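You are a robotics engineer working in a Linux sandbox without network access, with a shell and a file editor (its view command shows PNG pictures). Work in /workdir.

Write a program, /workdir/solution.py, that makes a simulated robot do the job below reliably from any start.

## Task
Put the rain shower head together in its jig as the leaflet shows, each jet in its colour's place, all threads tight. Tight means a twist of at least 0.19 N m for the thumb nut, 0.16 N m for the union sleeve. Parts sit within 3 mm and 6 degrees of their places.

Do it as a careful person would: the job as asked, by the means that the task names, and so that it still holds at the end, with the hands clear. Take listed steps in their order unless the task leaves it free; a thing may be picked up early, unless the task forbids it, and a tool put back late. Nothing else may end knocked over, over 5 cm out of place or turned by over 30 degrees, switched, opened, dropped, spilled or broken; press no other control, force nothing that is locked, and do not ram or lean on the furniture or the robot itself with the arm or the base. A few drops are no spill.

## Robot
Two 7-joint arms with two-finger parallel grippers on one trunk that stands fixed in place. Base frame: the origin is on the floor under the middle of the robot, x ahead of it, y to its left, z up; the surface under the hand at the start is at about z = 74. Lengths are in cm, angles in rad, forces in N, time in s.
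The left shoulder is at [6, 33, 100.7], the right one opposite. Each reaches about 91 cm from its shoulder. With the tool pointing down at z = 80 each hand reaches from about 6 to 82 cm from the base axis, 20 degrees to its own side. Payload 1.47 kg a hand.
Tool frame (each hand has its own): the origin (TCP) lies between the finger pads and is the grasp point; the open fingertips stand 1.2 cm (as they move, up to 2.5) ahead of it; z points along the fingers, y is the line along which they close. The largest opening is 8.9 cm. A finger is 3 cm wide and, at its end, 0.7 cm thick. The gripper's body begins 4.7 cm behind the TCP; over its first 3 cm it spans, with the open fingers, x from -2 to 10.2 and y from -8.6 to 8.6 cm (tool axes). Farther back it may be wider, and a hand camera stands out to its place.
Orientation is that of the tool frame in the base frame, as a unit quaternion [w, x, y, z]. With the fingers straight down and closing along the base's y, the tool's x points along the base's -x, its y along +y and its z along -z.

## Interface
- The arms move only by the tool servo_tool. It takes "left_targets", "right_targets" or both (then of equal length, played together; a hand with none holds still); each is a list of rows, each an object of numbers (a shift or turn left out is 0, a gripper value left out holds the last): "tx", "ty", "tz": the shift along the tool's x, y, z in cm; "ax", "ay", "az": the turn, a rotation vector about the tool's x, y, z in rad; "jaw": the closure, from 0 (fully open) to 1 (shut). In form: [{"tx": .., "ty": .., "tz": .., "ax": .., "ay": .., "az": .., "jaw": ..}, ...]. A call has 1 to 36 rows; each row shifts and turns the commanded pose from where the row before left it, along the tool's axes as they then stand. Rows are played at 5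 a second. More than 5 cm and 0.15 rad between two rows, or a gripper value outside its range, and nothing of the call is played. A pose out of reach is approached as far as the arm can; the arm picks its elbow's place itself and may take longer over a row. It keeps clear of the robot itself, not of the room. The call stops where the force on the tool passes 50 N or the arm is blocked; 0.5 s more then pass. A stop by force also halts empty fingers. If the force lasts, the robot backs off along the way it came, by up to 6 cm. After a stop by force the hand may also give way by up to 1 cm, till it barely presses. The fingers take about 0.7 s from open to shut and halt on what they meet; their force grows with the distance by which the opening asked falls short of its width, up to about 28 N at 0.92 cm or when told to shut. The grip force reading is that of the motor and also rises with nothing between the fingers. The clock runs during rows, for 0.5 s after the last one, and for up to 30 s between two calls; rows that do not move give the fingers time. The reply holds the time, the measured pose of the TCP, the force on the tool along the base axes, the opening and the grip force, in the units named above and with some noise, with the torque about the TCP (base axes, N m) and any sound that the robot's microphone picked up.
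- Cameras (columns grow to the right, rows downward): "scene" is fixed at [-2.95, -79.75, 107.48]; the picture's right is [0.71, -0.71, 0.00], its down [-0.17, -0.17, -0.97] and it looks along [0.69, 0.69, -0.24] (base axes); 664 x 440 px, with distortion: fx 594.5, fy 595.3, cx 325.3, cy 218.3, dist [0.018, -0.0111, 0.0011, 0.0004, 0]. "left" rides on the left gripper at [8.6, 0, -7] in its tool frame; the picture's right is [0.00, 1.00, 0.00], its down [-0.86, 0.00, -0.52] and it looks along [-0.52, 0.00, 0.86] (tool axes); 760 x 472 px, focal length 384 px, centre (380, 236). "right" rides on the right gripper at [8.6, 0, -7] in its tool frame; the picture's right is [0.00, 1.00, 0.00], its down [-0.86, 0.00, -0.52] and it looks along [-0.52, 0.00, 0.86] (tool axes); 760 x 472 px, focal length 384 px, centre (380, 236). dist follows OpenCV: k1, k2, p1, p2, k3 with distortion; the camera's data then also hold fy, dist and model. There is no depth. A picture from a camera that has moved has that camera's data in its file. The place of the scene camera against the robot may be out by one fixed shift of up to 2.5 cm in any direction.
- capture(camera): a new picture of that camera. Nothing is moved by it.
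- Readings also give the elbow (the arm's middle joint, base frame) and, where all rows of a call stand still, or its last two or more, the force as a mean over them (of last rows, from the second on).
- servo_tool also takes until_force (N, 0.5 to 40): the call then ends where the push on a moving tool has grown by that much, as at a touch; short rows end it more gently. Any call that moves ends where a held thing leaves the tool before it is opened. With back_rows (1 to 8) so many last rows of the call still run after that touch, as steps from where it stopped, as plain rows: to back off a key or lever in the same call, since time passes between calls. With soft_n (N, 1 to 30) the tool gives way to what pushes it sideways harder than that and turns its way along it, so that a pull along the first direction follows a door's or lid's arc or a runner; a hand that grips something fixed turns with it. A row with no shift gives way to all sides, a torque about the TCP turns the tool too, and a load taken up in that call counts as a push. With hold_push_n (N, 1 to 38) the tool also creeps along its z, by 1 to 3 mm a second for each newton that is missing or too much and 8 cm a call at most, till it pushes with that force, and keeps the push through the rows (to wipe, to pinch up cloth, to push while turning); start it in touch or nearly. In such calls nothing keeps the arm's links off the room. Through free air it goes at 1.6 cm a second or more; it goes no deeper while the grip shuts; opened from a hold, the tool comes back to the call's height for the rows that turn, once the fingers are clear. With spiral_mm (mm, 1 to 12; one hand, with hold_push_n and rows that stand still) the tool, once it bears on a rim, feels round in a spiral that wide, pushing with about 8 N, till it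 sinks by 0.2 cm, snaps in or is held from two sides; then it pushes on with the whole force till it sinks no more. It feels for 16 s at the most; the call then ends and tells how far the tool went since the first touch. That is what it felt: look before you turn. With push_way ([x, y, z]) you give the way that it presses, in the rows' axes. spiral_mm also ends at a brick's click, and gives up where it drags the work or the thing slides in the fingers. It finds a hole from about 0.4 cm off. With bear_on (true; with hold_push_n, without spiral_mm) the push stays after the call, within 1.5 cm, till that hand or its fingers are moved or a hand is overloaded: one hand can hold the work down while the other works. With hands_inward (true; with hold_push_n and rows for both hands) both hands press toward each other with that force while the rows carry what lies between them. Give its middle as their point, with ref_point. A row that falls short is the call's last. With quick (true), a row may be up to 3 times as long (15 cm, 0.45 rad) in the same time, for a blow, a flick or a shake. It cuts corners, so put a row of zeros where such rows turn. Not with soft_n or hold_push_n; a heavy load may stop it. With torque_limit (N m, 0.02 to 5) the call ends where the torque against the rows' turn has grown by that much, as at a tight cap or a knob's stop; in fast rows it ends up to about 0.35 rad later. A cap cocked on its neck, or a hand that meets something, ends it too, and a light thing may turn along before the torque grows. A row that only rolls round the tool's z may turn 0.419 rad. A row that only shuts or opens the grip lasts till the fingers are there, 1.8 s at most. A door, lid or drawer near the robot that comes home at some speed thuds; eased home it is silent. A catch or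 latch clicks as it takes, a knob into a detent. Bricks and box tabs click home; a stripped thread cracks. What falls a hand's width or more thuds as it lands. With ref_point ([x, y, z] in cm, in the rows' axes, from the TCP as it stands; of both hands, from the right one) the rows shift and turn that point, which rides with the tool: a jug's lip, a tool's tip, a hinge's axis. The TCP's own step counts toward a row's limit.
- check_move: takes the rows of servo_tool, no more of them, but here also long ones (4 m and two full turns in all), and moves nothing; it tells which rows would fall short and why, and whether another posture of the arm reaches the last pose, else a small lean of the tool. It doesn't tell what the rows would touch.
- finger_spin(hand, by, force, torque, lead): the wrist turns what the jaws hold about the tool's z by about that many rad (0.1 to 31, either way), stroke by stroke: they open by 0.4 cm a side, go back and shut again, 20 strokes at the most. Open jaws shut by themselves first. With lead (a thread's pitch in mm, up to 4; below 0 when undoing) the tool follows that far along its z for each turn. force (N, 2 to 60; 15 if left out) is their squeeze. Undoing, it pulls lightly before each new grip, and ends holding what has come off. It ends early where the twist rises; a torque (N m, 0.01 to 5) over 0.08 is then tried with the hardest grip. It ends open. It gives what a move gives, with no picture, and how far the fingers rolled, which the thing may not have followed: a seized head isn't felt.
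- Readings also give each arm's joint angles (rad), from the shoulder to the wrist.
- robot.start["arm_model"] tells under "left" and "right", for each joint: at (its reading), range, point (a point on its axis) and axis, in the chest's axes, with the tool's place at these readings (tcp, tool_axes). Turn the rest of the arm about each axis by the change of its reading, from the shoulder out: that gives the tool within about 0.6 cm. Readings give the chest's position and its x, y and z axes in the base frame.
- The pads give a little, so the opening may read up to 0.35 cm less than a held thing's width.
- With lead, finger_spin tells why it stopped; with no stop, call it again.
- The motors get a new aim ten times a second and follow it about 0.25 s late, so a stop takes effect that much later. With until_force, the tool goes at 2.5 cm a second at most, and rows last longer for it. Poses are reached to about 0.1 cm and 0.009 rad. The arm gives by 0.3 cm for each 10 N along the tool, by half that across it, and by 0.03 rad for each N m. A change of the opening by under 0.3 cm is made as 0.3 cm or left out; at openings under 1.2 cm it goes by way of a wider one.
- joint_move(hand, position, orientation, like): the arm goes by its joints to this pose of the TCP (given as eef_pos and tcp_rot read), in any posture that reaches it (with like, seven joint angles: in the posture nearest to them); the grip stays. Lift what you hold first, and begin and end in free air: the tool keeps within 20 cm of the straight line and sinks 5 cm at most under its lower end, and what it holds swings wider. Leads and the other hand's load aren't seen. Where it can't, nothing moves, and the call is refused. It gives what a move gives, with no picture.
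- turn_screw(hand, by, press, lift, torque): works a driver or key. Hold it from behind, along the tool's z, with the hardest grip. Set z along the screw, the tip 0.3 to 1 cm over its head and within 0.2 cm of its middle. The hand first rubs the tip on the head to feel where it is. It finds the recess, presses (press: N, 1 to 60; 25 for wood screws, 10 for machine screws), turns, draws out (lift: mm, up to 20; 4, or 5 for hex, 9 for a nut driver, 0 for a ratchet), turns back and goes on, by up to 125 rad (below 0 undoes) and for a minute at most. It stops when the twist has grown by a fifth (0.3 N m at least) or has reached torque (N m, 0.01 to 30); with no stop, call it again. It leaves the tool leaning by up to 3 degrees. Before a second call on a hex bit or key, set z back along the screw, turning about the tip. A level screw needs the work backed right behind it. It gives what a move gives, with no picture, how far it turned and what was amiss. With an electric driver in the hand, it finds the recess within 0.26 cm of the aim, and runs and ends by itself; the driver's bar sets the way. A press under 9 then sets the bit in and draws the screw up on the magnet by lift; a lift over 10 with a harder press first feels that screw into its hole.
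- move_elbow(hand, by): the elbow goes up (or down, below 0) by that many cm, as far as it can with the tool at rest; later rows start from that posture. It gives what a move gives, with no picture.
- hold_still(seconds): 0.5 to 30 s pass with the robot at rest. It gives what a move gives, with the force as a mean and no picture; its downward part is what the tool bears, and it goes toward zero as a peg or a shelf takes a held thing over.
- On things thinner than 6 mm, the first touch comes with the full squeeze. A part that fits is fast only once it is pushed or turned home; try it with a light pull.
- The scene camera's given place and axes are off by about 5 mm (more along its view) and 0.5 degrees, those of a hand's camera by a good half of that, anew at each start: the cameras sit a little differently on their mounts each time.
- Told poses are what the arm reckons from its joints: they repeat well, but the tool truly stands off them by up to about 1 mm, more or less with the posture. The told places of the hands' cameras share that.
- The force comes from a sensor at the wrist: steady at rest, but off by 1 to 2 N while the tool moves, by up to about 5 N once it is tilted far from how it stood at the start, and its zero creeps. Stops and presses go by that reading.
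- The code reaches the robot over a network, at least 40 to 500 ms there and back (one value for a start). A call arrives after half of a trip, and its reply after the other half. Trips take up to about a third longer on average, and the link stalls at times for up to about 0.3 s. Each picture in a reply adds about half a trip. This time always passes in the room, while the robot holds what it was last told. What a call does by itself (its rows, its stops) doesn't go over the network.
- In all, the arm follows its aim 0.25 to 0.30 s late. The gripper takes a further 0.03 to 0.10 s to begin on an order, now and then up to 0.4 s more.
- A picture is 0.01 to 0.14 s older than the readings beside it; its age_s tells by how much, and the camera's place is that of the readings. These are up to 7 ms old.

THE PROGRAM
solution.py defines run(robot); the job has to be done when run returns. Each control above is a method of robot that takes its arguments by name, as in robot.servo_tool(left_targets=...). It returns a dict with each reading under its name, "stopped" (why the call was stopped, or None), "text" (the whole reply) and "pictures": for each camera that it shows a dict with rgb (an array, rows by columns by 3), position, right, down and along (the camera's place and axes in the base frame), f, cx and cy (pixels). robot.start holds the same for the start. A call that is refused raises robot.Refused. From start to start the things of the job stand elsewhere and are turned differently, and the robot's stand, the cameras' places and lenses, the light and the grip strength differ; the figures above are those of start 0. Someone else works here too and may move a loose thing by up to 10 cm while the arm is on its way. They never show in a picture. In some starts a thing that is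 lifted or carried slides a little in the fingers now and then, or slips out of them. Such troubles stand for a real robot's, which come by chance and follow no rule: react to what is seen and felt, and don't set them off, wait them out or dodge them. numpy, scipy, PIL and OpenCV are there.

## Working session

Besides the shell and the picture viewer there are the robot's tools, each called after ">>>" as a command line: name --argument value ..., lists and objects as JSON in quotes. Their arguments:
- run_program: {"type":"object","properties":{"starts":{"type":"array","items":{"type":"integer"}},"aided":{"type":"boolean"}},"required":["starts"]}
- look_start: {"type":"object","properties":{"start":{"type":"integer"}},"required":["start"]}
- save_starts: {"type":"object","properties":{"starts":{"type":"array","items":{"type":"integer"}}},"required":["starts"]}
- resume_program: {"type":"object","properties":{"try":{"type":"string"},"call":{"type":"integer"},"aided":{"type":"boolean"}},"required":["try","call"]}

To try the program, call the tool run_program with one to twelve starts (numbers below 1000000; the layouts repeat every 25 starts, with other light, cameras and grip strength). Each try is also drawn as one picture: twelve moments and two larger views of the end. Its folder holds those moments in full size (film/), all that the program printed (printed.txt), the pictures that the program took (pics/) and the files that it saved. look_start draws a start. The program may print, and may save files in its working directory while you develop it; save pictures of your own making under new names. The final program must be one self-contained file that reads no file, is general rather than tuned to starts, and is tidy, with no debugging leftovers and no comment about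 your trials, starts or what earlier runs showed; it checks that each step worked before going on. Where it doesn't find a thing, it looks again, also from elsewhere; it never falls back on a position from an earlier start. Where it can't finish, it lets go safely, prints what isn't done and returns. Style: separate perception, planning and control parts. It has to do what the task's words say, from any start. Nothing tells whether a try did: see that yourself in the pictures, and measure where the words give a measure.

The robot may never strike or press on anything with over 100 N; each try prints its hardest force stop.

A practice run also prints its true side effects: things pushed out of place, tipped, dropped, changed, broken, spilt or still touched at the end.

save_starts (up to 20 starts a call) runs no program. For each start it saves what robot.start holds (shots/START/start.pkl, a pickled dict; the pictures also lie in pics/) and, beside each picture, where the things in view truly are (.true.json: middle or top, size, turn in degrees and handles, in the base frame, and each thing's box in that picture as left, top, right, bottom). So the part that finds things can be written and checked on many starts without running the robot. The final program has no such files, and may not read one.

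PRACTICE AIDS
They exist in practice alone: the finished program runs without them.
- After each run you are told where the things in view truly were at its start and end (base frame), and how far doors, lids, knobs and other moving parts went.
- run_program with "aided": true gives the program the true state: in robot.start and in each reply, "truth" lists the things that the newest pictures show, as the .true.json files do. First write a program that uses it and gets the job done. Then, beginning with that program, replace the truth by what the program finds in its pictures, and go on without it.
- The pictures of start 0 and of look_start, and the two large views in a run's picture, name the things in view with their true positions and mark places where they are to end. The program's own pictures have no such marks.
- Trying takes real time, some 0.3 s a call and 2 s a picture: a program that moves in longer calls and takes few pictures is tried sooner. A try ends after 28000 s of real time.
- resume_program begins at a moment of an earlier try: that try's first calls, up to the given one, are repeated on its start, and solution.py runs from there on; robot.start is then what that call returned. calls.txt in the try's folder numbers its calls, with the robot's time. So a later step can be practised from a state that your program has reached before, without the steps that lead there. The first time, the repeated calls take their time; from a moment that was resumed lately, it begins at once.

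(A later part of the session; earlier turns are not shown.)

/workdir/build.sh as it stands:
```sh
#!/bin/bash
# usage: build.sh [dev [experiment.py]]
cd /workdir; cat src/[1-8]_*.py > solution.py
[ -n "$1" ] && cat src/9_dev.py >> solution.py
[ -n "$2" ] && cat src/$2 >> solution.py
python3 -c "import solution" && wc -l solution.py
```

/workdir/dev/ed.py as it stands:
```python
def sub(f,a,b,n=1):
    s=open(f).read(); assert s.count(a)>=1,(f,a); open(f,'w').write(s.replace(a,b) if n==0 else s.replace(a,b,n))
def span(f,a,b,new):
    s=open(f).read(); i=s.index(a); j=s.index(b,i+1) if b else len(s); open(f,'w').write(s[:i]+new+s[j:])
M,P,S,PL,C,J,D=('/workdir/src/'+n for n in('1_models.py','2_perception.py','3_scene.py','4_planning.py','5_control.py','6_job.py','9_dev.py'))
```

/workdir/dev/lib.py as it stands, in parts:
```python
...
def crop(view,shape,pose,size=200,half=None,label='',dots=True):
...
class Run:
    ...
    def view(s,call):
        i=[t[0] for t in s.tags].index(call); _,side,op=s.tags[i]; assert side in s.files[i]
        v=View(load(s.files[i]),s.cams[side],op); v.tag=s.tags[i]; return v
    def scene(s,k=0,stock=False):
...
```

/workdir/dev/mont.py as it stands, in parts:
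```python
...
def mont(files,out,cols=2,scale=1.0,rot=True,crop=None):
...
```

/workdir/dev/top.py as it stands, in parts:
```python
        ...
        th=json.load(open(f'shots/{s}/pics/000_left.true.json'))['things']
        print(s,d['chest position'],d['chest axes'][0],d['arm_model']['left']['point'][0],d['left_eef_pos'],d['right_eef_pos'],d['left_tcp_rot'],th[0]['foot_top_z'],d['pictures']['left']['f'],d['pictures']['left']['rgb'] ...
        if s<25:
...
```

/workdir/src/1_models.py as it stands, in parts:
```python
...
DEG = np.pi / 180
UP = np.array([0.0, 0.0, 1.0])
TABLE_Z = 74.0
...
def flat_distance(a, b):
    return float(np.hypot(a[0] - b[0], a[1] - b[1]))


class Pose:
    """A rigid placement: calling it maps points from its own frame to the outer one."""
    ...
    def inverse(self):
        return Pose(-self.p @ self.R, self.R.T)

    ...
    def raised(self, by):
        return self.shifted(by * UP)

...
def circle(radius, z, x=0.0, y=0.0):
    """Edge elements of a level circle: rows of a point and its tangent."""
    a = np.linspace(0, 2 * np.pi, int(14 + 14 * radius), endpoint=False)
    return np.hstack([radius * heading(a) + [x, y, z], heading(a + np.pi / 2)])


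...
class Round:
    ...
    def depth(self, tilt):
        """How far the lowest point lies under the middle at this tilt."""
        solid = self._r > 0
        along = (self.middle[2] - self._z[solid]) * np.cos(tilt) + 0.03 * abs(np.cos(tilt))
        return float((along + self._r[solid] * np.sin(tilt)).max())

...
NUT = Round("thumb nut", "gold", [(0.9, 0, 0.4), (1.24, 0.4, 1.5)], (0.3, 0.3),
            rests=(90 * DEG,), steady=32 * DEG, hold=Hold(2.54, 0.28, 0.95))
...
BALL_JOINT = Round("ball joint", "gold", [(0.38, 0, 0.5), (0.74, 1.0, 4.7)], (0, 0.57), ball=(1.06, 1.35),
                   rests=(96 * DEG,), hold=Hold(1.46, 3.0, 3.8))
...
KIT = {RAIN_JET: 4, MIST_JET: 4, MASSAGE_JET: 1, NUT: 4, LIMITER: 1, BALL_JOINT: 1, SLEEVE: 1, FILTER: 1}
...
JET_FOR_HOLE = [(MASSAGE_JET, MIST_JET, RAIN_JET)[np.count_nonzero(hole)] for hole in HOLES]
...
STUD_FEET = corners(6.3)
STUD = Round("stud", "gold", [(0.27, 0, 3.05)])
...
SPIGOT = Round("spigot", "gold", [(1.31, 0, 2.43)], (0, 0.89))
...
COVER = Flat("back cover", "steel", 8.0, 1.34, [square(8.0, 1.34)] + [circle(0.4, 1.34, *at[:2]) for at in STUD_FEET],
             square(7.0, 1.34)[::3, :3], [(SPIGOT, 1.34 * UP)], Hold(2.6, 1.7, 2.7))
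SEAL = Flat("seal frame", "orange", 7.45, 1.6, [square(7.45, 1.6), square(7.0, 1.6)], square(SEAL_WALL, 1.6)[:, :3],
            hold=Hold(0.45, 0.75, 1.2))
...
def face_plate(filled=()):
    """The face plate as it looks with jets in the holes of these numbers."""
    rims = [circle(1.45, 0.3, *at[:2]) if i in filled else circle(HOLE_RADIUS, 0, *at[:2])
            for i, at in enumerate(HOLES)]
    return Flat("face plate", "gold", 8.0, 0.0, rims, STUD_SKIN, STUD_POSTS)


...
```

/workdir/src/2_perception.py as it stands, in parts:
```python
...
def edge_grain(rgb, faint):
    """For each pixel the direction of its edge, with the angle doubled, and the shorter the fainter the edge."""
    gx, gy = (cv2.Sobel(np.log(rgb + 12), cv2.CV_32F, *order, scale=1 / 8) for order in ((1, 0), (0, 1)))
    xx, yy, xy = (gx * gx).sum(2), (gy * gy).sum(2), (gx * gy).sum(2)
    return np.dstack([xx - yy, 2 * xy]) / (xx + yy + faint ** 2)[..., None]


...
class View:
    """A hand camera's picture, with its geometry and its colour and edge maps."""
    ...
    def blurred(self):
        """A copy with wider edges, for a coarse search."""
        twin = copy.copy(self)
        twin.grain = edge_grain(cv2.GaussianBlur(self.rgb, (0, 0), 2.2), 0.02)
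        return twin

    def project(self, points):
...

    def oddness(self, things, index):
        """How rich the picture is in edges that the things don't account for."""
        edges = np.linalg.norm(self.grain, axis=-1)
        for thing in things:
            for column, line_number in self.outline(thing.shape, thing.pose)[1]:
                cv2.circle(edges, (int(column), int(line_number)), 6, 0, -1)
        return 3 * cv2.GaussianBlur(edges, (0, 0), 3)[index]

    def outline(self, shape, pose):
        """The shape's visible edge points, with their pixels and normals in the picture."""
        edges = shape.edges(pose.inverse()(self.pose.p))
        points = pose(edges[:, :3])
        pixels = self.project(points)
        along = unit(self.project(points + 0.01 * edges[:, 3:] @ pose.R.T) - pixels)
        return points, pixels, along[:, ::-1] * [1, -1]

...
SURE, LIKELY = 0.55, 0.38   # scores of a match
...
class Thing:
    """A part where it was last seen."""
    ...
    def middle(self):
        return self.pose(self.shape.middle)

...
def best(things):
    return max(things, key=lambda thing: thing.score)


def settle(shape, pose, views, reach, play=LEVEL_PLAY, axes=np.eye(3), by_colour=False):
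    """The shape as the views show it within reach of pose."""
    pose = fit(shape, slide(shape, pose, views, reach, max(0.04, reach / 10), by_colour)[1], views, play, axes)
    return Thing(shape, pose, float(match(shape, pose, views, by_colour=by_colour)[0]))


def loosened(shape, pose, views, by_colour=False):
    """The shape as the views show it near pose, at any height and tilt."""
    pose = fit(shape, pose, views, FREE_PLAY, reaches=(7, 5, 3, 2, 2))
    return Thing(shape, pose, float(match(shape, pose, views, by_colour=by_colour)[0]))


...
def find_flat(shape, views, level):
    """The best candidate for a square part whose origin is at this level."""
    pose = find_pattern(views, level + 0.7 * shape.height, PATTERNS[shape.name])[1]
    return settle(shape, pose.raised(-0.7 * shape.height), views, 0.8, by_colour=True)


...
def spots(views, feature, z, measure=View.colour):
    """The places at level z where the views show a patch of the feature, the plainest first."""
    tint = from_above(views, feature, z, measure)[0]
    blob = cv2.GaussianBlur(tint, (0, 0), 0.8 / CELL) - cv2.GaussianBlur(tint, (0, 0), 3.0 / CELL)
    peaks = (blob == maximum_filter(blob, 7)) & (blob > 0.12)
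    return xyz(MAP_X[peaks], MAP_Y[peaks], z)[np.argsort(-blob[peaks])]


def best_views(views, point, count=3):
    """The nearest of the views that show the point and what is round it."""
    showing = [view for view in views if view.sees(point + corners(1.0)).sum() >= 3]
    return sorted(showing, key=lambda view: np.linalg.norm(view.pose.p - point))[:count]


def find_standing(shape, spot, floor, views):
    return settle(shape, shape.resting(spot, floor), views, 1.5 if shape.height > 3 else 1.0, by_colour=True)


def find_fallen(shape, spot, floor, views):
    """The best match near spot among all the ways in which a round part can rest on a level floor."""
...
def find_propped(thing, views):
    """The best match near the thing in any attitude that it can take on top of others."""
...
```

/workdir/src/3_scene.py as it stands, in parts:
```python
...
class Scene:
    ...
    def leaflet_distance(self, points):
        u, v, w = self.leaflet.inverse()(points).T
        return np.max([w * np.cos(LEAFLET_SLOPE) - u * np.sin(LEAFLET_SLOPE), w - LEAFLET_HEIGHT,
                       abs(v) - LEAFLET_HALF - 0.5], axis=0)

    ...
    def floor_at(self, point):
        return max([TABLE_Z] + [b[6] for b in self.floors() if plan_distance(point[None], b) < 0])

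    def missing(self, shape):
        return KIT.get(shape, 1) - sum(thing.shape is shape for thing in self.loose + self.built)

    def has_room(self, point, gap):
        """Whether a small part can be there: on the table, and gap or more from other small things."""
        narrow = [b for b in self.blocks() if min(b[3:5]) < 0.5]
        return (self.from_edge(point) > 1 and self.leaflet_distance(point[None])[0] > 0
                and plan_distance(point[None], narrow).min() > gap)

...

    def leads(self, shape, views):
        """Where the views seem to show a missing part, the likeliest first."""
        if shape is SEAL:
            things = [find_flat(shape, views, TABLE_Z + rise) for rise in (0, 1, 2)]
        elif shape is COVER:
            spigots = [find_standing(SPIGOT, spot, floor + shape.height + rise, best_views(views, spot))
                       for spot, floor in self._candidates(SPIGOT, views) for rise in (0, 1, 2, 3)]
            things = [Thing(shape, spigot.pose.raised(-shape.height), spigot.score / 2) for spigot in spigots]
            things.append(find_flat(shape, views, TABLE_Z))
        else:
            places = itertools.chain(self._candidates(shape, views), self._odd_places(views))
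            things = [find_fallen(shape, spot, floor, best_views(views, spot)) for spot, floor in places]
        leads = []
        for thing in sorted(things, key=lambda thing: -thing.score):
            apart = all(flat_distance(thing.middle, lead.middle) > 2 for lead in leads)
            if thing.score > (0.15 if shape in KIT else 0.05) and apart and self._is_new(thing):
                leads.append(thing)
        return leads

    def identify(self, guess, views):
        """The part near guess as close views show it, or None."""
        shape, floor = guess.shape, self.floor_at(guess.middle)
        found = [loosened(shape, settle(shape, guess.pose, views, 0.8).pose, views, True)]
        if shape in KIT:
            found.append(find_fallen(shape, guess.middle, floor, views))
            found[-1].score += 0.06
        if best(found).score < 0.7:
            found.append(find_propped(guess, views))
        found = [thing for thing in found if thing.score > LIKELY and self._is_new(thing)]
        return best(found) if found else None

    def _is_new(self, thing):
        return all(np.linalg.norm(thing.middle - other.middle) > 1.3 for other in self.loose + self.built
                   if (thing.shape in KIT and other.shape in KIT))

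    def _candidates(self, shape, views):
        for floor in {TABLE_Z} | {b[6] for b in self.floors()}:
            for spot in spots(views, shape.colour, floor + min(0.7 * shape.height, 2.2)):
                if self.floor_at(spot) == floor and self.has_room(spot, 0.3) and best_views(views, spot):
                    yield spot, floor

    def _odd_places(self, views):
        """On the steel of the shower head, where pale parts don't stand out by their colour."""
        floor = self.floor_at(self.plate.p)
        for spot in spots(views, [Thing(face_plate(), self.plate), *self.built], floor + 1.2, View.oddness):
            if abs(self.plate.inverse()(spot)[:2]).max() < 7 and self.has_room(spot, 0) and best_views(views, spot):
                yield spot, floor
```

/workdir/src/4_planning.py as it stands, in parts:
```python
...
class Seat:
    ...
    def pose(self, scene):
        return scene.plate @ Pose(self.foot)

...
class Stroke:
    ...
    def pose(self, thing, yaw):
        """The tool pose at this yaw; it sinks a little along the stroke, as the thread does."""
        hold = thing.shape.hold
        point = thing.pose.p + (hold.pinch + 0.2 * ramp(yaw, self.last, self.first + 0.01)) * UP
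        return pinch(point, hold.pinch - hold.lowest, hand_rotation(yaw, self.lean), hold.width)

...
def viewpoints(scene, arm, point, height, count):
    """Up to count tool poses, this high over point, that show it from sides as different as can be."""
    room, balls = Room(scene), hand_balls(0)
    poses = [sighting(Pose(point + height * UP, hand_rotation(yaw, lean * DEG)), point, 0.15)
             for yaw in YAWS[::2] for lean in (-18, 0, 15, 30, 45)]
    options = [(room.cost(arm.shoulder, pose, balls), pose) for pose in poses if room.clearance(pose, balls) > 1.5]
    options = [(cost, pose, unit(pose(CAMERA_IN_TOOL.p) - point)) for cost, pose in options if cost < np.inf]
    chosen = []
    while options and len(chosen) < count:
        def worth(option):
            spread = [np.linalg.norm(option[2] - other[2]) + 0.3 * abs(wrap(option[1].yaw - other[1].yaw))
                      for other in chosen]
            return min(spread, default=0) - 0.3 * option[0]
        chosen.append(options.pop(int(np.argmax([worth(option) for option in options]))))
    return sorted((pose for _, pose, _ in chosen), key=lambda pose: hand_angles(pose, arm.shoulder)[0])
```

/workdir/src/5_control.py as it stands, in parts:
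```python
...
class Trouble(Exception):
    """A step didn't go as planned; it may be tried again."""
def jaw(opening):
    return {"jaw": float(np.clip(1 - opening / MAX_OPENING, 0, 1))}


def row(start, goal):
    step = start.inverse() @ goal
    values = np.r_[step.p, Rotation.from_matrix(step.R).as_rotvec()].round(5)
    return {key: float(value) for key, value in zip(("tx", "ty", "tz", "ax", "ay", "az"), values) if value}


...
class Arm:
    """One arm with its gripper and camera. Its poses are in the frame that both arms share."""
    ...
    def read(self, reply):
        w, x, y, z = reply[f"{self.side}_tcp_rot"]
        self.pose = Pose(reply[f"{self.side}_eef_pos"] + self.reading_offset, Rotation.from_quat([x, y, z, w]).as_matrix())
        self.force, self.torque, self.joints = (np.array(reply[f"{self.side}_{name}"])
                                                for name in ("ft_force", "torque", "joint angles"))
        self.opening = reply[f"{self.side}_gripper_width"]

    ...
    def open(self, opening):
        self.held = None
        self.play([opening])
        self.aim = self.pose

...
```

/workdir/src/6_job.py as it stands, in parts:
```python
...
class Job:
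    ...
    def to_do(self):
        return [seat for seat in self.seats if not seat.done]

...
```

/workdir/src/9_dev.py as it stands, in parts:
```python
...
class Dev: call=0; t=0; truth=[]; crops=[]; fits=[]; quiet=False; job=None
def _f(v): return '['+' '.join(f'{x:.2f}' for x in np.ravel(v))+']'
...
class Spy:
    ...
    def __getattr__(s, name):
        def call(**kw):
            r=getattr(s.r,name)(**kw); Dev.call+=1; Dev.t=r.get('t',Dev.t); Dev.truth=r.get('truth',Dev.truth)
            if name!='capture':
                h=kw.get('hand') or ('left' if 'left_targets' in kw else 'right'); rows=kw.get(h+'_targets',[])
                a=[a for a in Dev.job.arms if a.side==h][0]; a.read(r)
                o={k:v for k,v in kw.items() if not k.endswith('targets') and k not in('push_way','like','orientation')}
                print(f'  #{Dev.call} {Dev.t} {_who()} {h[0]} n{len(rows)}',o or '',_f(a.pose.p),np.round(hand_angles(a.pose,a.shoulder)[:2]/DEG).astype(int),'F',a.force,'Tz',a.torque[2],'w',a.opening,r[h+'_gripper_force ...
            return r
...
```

```bash
cd /workdir; cat > /tmp/b2.py <<'E'
exec(open('/workdir/dev/lib.py').read())
ims=[]
for n,ks in (('015_start100',[1]),('017_start0',[1]),('017_start101',[1,2,3]),('017_start103',[1,2,5]),('017_start106',[1,2,3,5]),('017_start107',[1]),('017_start108',[1])):
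    r=Run(n)
    for k in ks:
        sc,V=r.scene(k); T=r.truth[V[-1].tag[0]]+r.truth[V[0].tag[0]]
        for sh in (*KIT,SEAL,COVER):
            if sc.missing(sh):
                t=time.time(); L=sc.leads(sh,V); t1=time.time()-t
                tr={tuple(x['centre']):x['tilt'] for x in T if x['name']==sh.name and not any(np.linalg.norm(x['centre']-o.middle)<1 and o.shape is sh for o in sc.loose+sc.built)}
                print(n,k,sh.name,'true',tr,'leads',[(x.middle.round(1),round(x.pose.tilt/DEG),round(x.score,2)) for x in L[:3]],round(t1))
                for g in L[:1]:
                    t=time.time(); x=sc.identify(g,V)
                    print('    ID',x and (x.middle.round(2),round(x.pose.tilt/DEG,1),round(x.score,2)),round(time.time()-t))
                    x=x or g; ims+=[crop(v,sh,x.pose,label=f'{n[-3:]} {k}') for v in V[:2]]
cv2.imwrite('/tmp/c.png',mont(ims,6) if 1 else 0)
E
cat dev/mont.py; python3 /tmp/b2.py
```

```text
import sys,cv2,numpy as np
def mont(files,out,cols=2,scale=1.0,rot=True,crop=None):
    ims=[]
    for f in files:
        im=cv2.imread(f) if isinstance(f,str) else f
        if crop: im=im[crop[1]:crop[3],crop[0]:crop[2]]
        if rot and not (isinstance(f,str) and ('scene' in f or 'film' in f)): im=im[::-1,::-1]
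        im=cv2.resize(im,None,fx=scale,fy=scale,interpolation=cv2.INTER_CUBIC if scale>1 else cv2.INTER_AREA).copy()
        if isinstance(f,str): cv2.putText(im,f.split('/')[-1],(3,14),0,0.5,(0,255,255),1)
        ims.append(im)
    h=max(i.shape[0] for i in ims);w=max(i.shape[1] for i in ims)
    rows=(len(ims)+cols-1)//cols
    M=np.zeros((rows*h,cols*w,3),np.uint8)
    for k,i in enumerate(ims): M[k//cols*h:k//cols*h+i.shape[0],k%cols*w:k%cols*w+i.shape[1]]=i
    cv2.imwrite(out,M)
if __name__=='__main__':
    mont(sys.argv[4:],sys.argv[1],int(sys.argv[2]),float(sys.argv[3]))
015_start100 1 massage jet true {(55.4, 17.7, 75.0): 0} leads [(array([55.5, 17.6, 75.1]), 1, 0.85)] 1
    ID (array([55.49, 17.64, 75.05]), 0.7, 0.91) 1
017_start0 1 back cover true {(68.9, 14.7, 76.5): 4} leads [(array([68.6, 14.7, 74.7]), 0, 0.47), (array([71.2, -9.2, 75.6]), 0, 0.05)] 1
    ID (array([68.63, 14.63, 75.24]), 4.3, 0.9) 0
017_start101 1 seal frame true {(65.4, -28.6, 74.8): 0} leads [(array([ 65.7, -28.5,  74.8]), 0, 0.97)] 2
    ID (array([ 65.69, -28.47,  74.7 ]), 0.2, 0.97) 0
017_start101 2 thumb nut true {} leads [(array([ 67.9, -43.7,  74.7]), 179, 0.74), (array([60.4,  4.8, 74.8]), 0, 0.62), (array([66.5, -7.4, 78.1]), 90, 0.61)] 1
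    ID (array([ 67.91, -43.69,  74.73]), 179.2, 0.8) 0
017_start101 3 thumb nut true {} leads [(array([ 75.2, -41.4,  74.8]), 0, 0.8), (array([75.7,  5.4, 74.8]), 0, 0.54), (array([67.4, -8.8, 78.1]), 90, 0.54)] 1
    ID (array([ 75.19, -41.42,  74.74]), 0.5, 0.88) 0
017_start103 1 thumb nut true {(69.5, -9.9, 74.7): 180} leads [(array([ 69.6, -10.2,  74.7]), 0, 0.83), (array([68.7, 11.1, 75.7]), 0, 0.66), (array([54.5, 12.6, 74.8]), 1, 0.56)] 1
    ID (array([ 69.59, -10.21,  74.74]), 0.4, 0.89) 0
017_start103 2 thumb nut true {(54.1, -5.3, 78.0): 179} leads [(array([69.5, 10.3, 75.7]), 0, 0.7), (array([62.4,  1.7, 78.1]), 89, 0.35), (array([53. , -6.2, 76.2]), 90, 0.29)] 1
    ID (array([69.5 , 10.3 , 75.71]), 0.2, 0.76) 0
017_start103 5 thumb nut true {(54.1, -5.3, 78.0): 179} leads [(array([52.4, -6.8, 75.7]), 180, 0.69), (array([57.9, -3.1, 77.7]), 0, 0.66)] 1
    ID (array([52.41, -6.79, 75.7 ]), 175.5, 0.7) 0
017_start106 1 back cover true {(77.9, 33.9, 75.9): 0} leads [(array([78. , 33.9, 74.7]), 0, 0.88)] 1
    ID (array([77.98, 33.91, 74.69]), 0.3, 0.87) 0
017_start106 2 back cover true {(59.9, 32.1, 75.9): 0} leads [(array([60. , 32.1, 74.7]), 0, 0.87)] 1
    ID (array([60.  , 32.06, 74.72]), 0.3, 0.87) 0
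017_start106 3 back cover true {(59.6, 32.1, 75.9): 0} leads [(array([59.7, 32.1, 74.7]), 0, 0.89)] 1
    ID (array([59.69, 32.11, 74.71]), 0.2, 0.89) 0
017_start106 5 back cover true {(59.7, 31.7, 75.9): 0} leads [(array([59.8, 31.7, 74.7]), 0, 0.88)] 1
    ID (array([59.81, 31.64, 74.72]), 0.2, 0.88) 0
017_start107 1 rain jet true {(64.2, 11.2, 76.0): 0} leads [(array([64.2, 11.8, 75.9]), 0, 0.86)] 1
    ID (array([64.16, 11.8 , 75.94]), 0.3, 0.92) 1
017_start108 1 mist jet true {(58.5, -5.3, 76.5): 17} leads [(array([58.3, -5.3, 75.9]), 180, 0.64), (array([90.2, 24.1, 75.3]), 114, 0.58), (array([62.5,  8.6, 76.2]), 115, 0.55)] 7
    ID (array([58.33, -5.34, 75.94]), 179.6, 0.7) 1Traceback (most recent call last):
  File "/tmp/b2.py", line 16, in <module>
    cv2.imwrite('/tmp/c.png',mont(ims,6) if 1 else 0)
                             ~~~~^^^^^^^
  File "/workdir/dev/mont.py", line 15, in mont
    cv2.imwrite(out,M)
    ~~~~~~~~~~~^^^^^^^
cv2.error: OpenCV(4.12.0) :-1: error: (-5:Bad argument) in function 'imwrite'
> Overload resolution failed:
>  - Expected 'filename' to be a str or path-like object
>  - Expected 'filename' to be a str or path-like object
```

```bash
cd /workdir; sed -i "s/^cv2.imwrite.*/mont(ims,'\/tmp\/c.png',6,rot=False)/; s/for g in L\[:1\]/for g in L[:3]/; s/^for n,ks in.*/for n,ks in (('017_start101',[2,3]),('017_start103',[1,2,5]),('017_start108',[1])):/" /tmp/b2.py; python3 /tmp/b2.py | grep ID
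```

```text
    ID (array([ 67.91, -43.69,  74.73]), 179.2, 0.8) 0
    ID (array([60.4 ,  4.82, 74.76]), 0.5, 0.69) 3
    ID (array([66.51, -7.57, 78.12]), 90.3, 0.67) 2
    ID (array([ 75.19, -41.42,  74.74]), 0.5, 0.88) 0
    ID (array([75.4 ,  3.95, 75.37]), 10.8, 0.63) 2
    ID (array([67.64, -7.87, 78.12]), 90.2, 0.63) 3
    ID (array([ 69.59, -10.21,  74.74]), 0.4, 0.89) 0
    ID (array([68.71, 11.07, 75.71]), 0.1, 0.72) 0
    ID (array([54.78, 11.26, 75.58]), 3.8, 0.69) 3
    ID (array([69.5 , 10.3 , 75.71]), 0.2, 0.76) 0
    ID (array([61.93,  1.86, 78.6 ]), 174.8, 0.55) 3
    ID (array([54.15, -5.5 , 77.91]), 177.2, 0.77) 3
    ID (array([52.41, -6.79, 75.7 ]), 175.5, 0.7) 0
    ID (array([57.09, -3.62, 78.14]), 89.8, 0.82) 0
    ID (array([58.33, -5.34, 75.94]), 179.6, 0.7) 1
    ID (array([90.44, 24.26, 75.25]), 114.0, 0.63) 4
    ID (array([62.48,  8.55, 76.2 ]), 115.3, 0.6) 4
```

View /tmp/c.png

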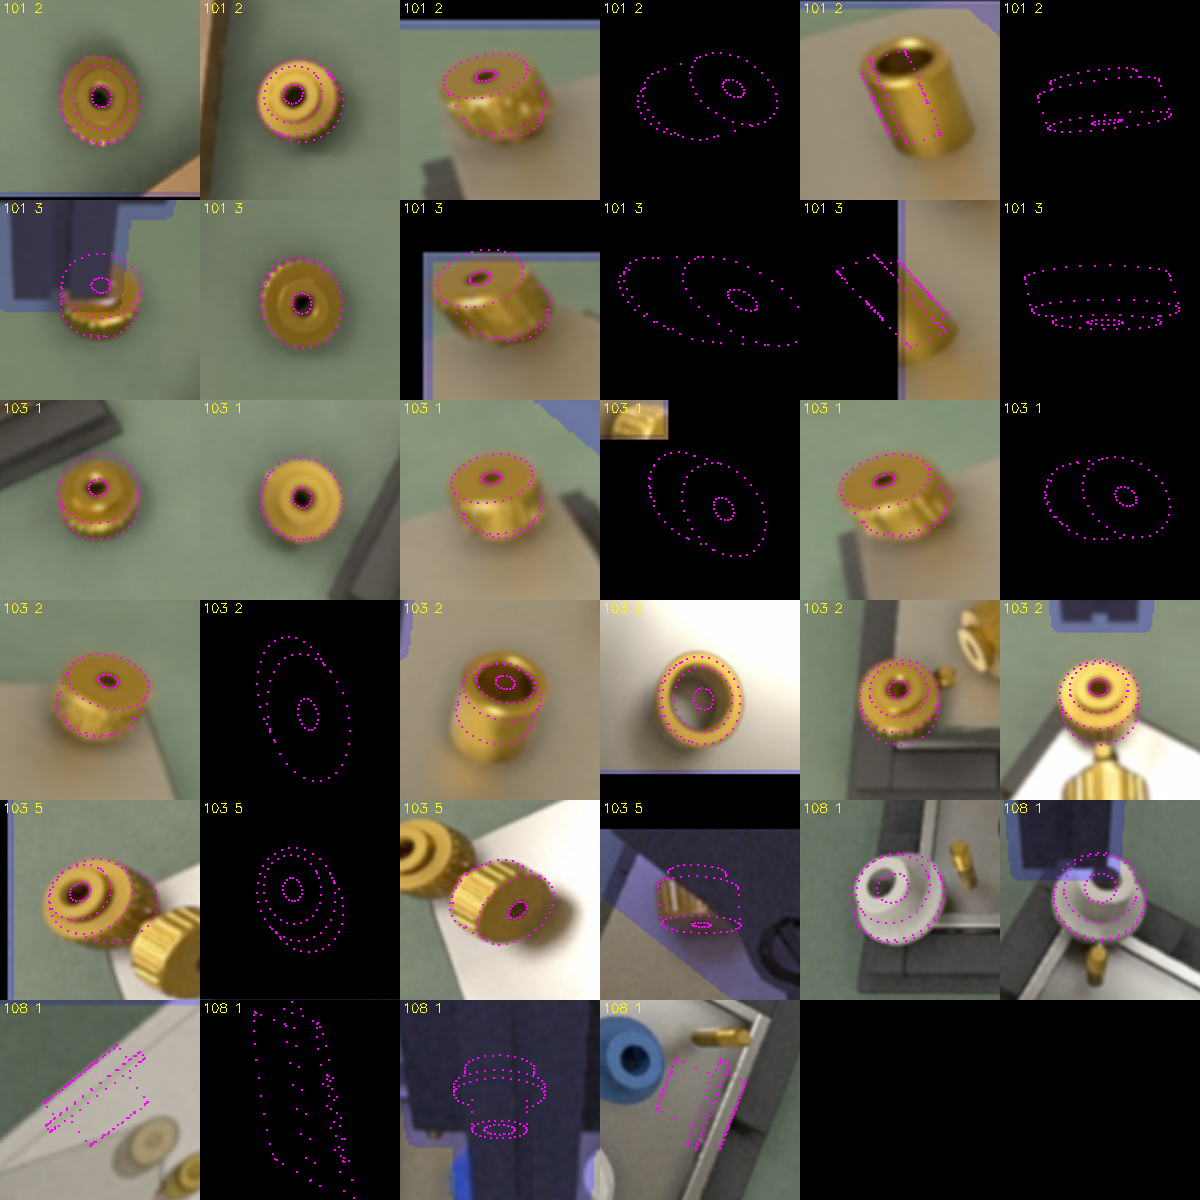

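```bash
cd /workdir; python3 - <<'E'
exec(open('/workdir/dev/ed.py').read())
span(P,'    def oddness(self','    def outline(self','''    def edginess(self, blur, index):
        return 3 * cv2.GaussianBlur(np.linalg.norm(self.grain, axis=-1), (0, 0), blur)[index]

''')
sub(P,'''        twin.grain = edge_grain(cv2.GaussianBlur(self.rgb, (0, 0), 2.2), 0.02)
        return twin
''','''        twin.grain = edge_grain(cv2.GaussianBlur(self.rgb, (0, 0), 2.2), 0.02) * (self.grain != 0)
        return twin

    def without(self, things):
        """A copy that lacks the edges of these things."""
        twin = copy.copy(self)
        twin.grain = self.grain.copy()
        for thing in things:
            points, pixels, _ = self.outline(thing.shape, thing.pose)
            for pixel, distance in zip(pixels.astype(int).tolist(), np.linalg.norm(points - self.pose.p, axis=1)):
                cv2.circle(twin.grain, pixel, int(1 + 0.17 * self.f / distance), (0, 0), -1)
        return twin
''')
span(S,'    def leads(self','    def _candidates','''    def leads(self, shape, views):
        """Where the views seem to show a missing part, the likeliest first."""
        views = [view.without(self._small_things()) for view in views]
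        if shape is SEAL:
            things = [find_flat(shape, views, TABLE_Z + rise) for rise in (0, 1, 2)]
        elif shape is COVER:
            spigots = [find_standing(SPIGOT, spot, floor + shape.height + rise, best_views(views, spot))
                       for spot, floor in self._candidates(SPIGOT, views) for rise in (0, 1, 2, 3)]
            things = [Thing(shape, spigot.pose.raised(-shape.height), spigot.score / 2) for spigot in spigots]
            things.append(find_flat(shape, views, TABLE_Z))
        else:
            places = itertools.chain(self._candidates(shape, views), self._odd_places(views))
            things = [find_fallen(shape, spot, floor, best_views(views, spot)) for spot, floor in places]
        leads = []
        for thing in sorted(things, key=lambda thing: -thing.score):
            apart = all(flat_distance(thing.middle, lead.middle) > 2 for lead in leads)
            if thing.score > (0.15 if shape in KIT else 0.05) and apart and self._is_new(thing):
                leads.append(thing)
        return leads

    def identify(self, guess, views):
        """The part near guess as close views show it, or None."""
        shape, views = guess.shape, [view.without(self._small_things(guess.shape.colour)) for view in views]
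        found = [loosened(shape, settle(shape, guess.pose, views, 0.8).pose, views, True), find_propped(guess, views)]
        if shape in KIT:
            found.append(find_fallen(shape, guess.middle, self.floor_at(guess.middle), views))
            found[-1].score += 0.06
        found = [thing for thing in found if thing.score > LIKELY and self._is_new(thing) and not self._is_sunk(thing)]
        return best(found) if found else None

    def _small_things(self, colour=None):
        things = [Thing(STUD, Pose(foot)) for foot in self.plate(STUD_FEET)]
        for thing in self.loose + self.built:
            if thing.shape is not SEAL:
                things.append(Thing(SPIGOT, thing.pose @ Pose(COVER.height * UP)) if thing.shape is COVER else thing)
        return [thing for thing in things if colour in (None, thing.shape.colour)]

    def _is_new(self, thing):
        return all(np.linalg.norm(thing.middle - other.middle) > 1.3 for other in self._small_things(thing.shape.colour)
                   if thing.shape in KIT and other.shape is not STUD)

    def _is_sunk(self, thing):
        """Whether a small part would reach into what it rests on, as only a jet in a hole does."""
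        floor = self.floor_at(thing.middle)
        floor -= 0.75 if floor == self.plate.p[2] else 0.17
        return thing.shape in KIT and thing.middle[2] - thing.shape.depth(thing.pose.tilt) < floor

''')
sub(S,'''        for spot in spots(views, [Thing(face_plate(), self.plate), *self.built], floor + 1.2, View.oddness):''','''        views = [view.without([Thing(face_plate(), self.plate)]) for view in views]
        for spot in spots(views, 3, floor + 1.2, View.edginess):''')
sub(S,"self.leaflet_distance(point[None])[0] > 0\n","self.leaflet_distance(point[None])[0] > 1\n")
sub(PL,"return min(spread, default=0) - 0.3 * option[0]","return min(spread, default=0) + 0.5 * np.hypot(*option[2][:2]) - 0.3 * option[0]")
sub(PL,"that show it from sides as different as can be","that show it aslant from sides as different as can be")
E
cat dev/ed.py; python3 /tmp/b2.py
```

```text
def sub(f,a,b,n=1):
    s=open(f).read(); assert s.count(a)>=1,(f,a); open(f,'w').write(s.replace(a,b) if n==0 else s.replace(a,b,n))
def span(f,a,b,new):
    s=open(f).read(); i=s.index(a); j=s.index(b,i+1) if b else len(s); open(f,'w').write(s[:i]+new+s[j:])
M,P,S,PL,C,J,D=('/workdir/src/'+n for n in('1_models.py','2_perception.py','3_scene.py','4_planning.py','5_control.py','6_job.py','9_dev.py'))
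017_start101 2 thumb nut true {} leads [(array([ 67.9, -43.7,  74.7]), 179, 0.74)] 1
    ID (array([ 67.91, -43.69,  74.73]), 179.2, 0.8) 3
017_start101 3 thumb nut true {} leads [(array([ 75.2, -41.4,  74.8]), 0, 0.8)] 1
    ID (array([ 75.19, -41.42,  74.74]), 0.5, 0.88) 2
017_start103 1 thumb nut true {(69.5, -9.9, 74.7): 180} leads [(array([ 69.6, -10.2,  74.7]), 0, 0.83), (array([54.7, 11.8, 75.2]), 90, 0.22)] 1
    ID (array([ 69.59, -10.21,  74.74]), 0.4, 0.89) 3
    ID None 2
017_start103 2 thumb nut true {(54.1, -5.3, 78.0): 179} leads [(array([53. , -6.2, 76.2]), 90, 0.29), (array([68.9,  9.8, 76.2]), 90, 0.16)] 1
    ID (array([54.15, -5.5 , 77.91]), 177.2, 0.76) 2
    ID None 3
017_start103 5 thumb nut true {(54.1, -5.3, 78.0): 179} leads [(array([52.4, -6.8, 75.7]), 180, 0.67)] 0
    ID (array([53.15, -6.38, 76.53]), 174.3, 0.82) 3
017_start108 1 mist jet true {(58.5, -5.3, 76.5): 17} leads [(array([58.3, -5.3, 75.9]), 180, 0.63), (array([90.2, 24.1, 75.3]), 114, 0.58), (array([93.4, 27.1, 75.2]), 114, 0.53)] 7
    ID (array([58.33, -5.32, 76.29]), 16.0, 0.85) 4
    ID (array([90.44, 24.26, 75.25]), 114.0, 0.63) 4
    ID (array([92.15, 28.27, 76.36]), 112.3, 0.58) 3
```

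```bash
cd /workdir; cat >> src/9_dev.py <<'E'
_rd=Job.run_down
def _run_down(s,*a):
    r=_rd(s,*a); print('turned',round(r[0],1),r[1]); return r
Job.run_down=_run_down
_wr=Job.wrench
def _wrench(*a):
    r=_wr(*a); print(' BORE',round(r,3)); return r
Job.wrench=staticmethod(_wrench)
def _guard(name):
    f=getattr(Job,name)
    def g(s,*a):
        try: return f(s,*a)
        except (Trouble,s.robot.Refused): raise
        except Exception as e:
            print(' '+traceback.format_exc().replace('\n','\n ')); Dev.bugs+=1
            if Dev.bugs>4: raise
            raise Trouble('BUG '+repr(e))
    setattr(Job,name,g)
Dev.bugs=0; _guard('bring'); _guard('tighten')
E
cat > src/x4.py <<'E'
# fault injection
ATTEMPTS=10
def experiment(job):
    Dev.seed=int(abs(job.robot.start['left_eef_pos'][0])*100+abs(job.robot.start['right_eef_pos'][1])*100)+SALT; Dev.rng=np.random.default_rng(Dev.seed); Dev.drop=Dev.slide=False
SALT=0
_gb=Job.get_bearings
def _bear(s):
    _gb(s); back=Dev.seed%2 or any(t.shape is BALL_JOINT and not t.upright for t in s.scene.loose)
    s.seats=s.seats[10:13]+s.seats[15:] if back else s.seats[:11]; print('MODE','back' if back else 'front')
Job.get_bearings=_bear
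_pick=Job.pick
def _pk(s,thing,move):
    _pick(s,thing,move); seat=s.to_do[0]; u=Dev.rng.random(); p=0.35 if thing.shape in JET_FOR_HOLE else 0.75
    if seat.shape is COVER and s.seats[0] is seat: p=0.3
    Dev.drop=seat.attempts==1 and u<p; Dev.slide=seat.attempts==1 and u>0.9
Job.pick=_pk
_play=Arm.play
def _pl(s,steps,opening=None,**o):
    if Dev.drop and s.held and len(steps)>6:
        Dev.drop=False; n=len(steps); i=max(3,int(n*Dev.rng.random()**0.45)); i=min(i,n-1)
        if i>20: _play(s,steps[:i-12]); steps=steps[i-12:]; i=12
        rows=[]
        for st in steps[:i+2]: rows.append(row(s.aim,st)); s.aim=st
        rows[i-1].update(jaw(s.opening+1.3)); s.read(s.robot.servo_tool(**{s.side+'_targets':rows})); s.aim=s.pose; s.held=None
        raise Trouble('DROP at %s'%_f(Dev.job.scene.plate.inverse()(s.pose.p).round()).replace('.00',''))
    return _play(s,steps,opening,**o)
Arm.play=_pl
_chk=Job.check_hold
def _ck(*a):
    _chk(*a)
    if Dev.slide: Dev.slide=False; raise Trouble('FAKE slide')
Job.check_hold=staticmethod(_ck)
_ti=Job.tighten
def _t(s,seat):
    if seat.shape is NUT and seat is not s.seats[1]: seat.tight=True
    else: _ti(s,seat)
Job.tighten=_t
E
./build.sh dev x4.py
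```

```text
2041 solution.py
```

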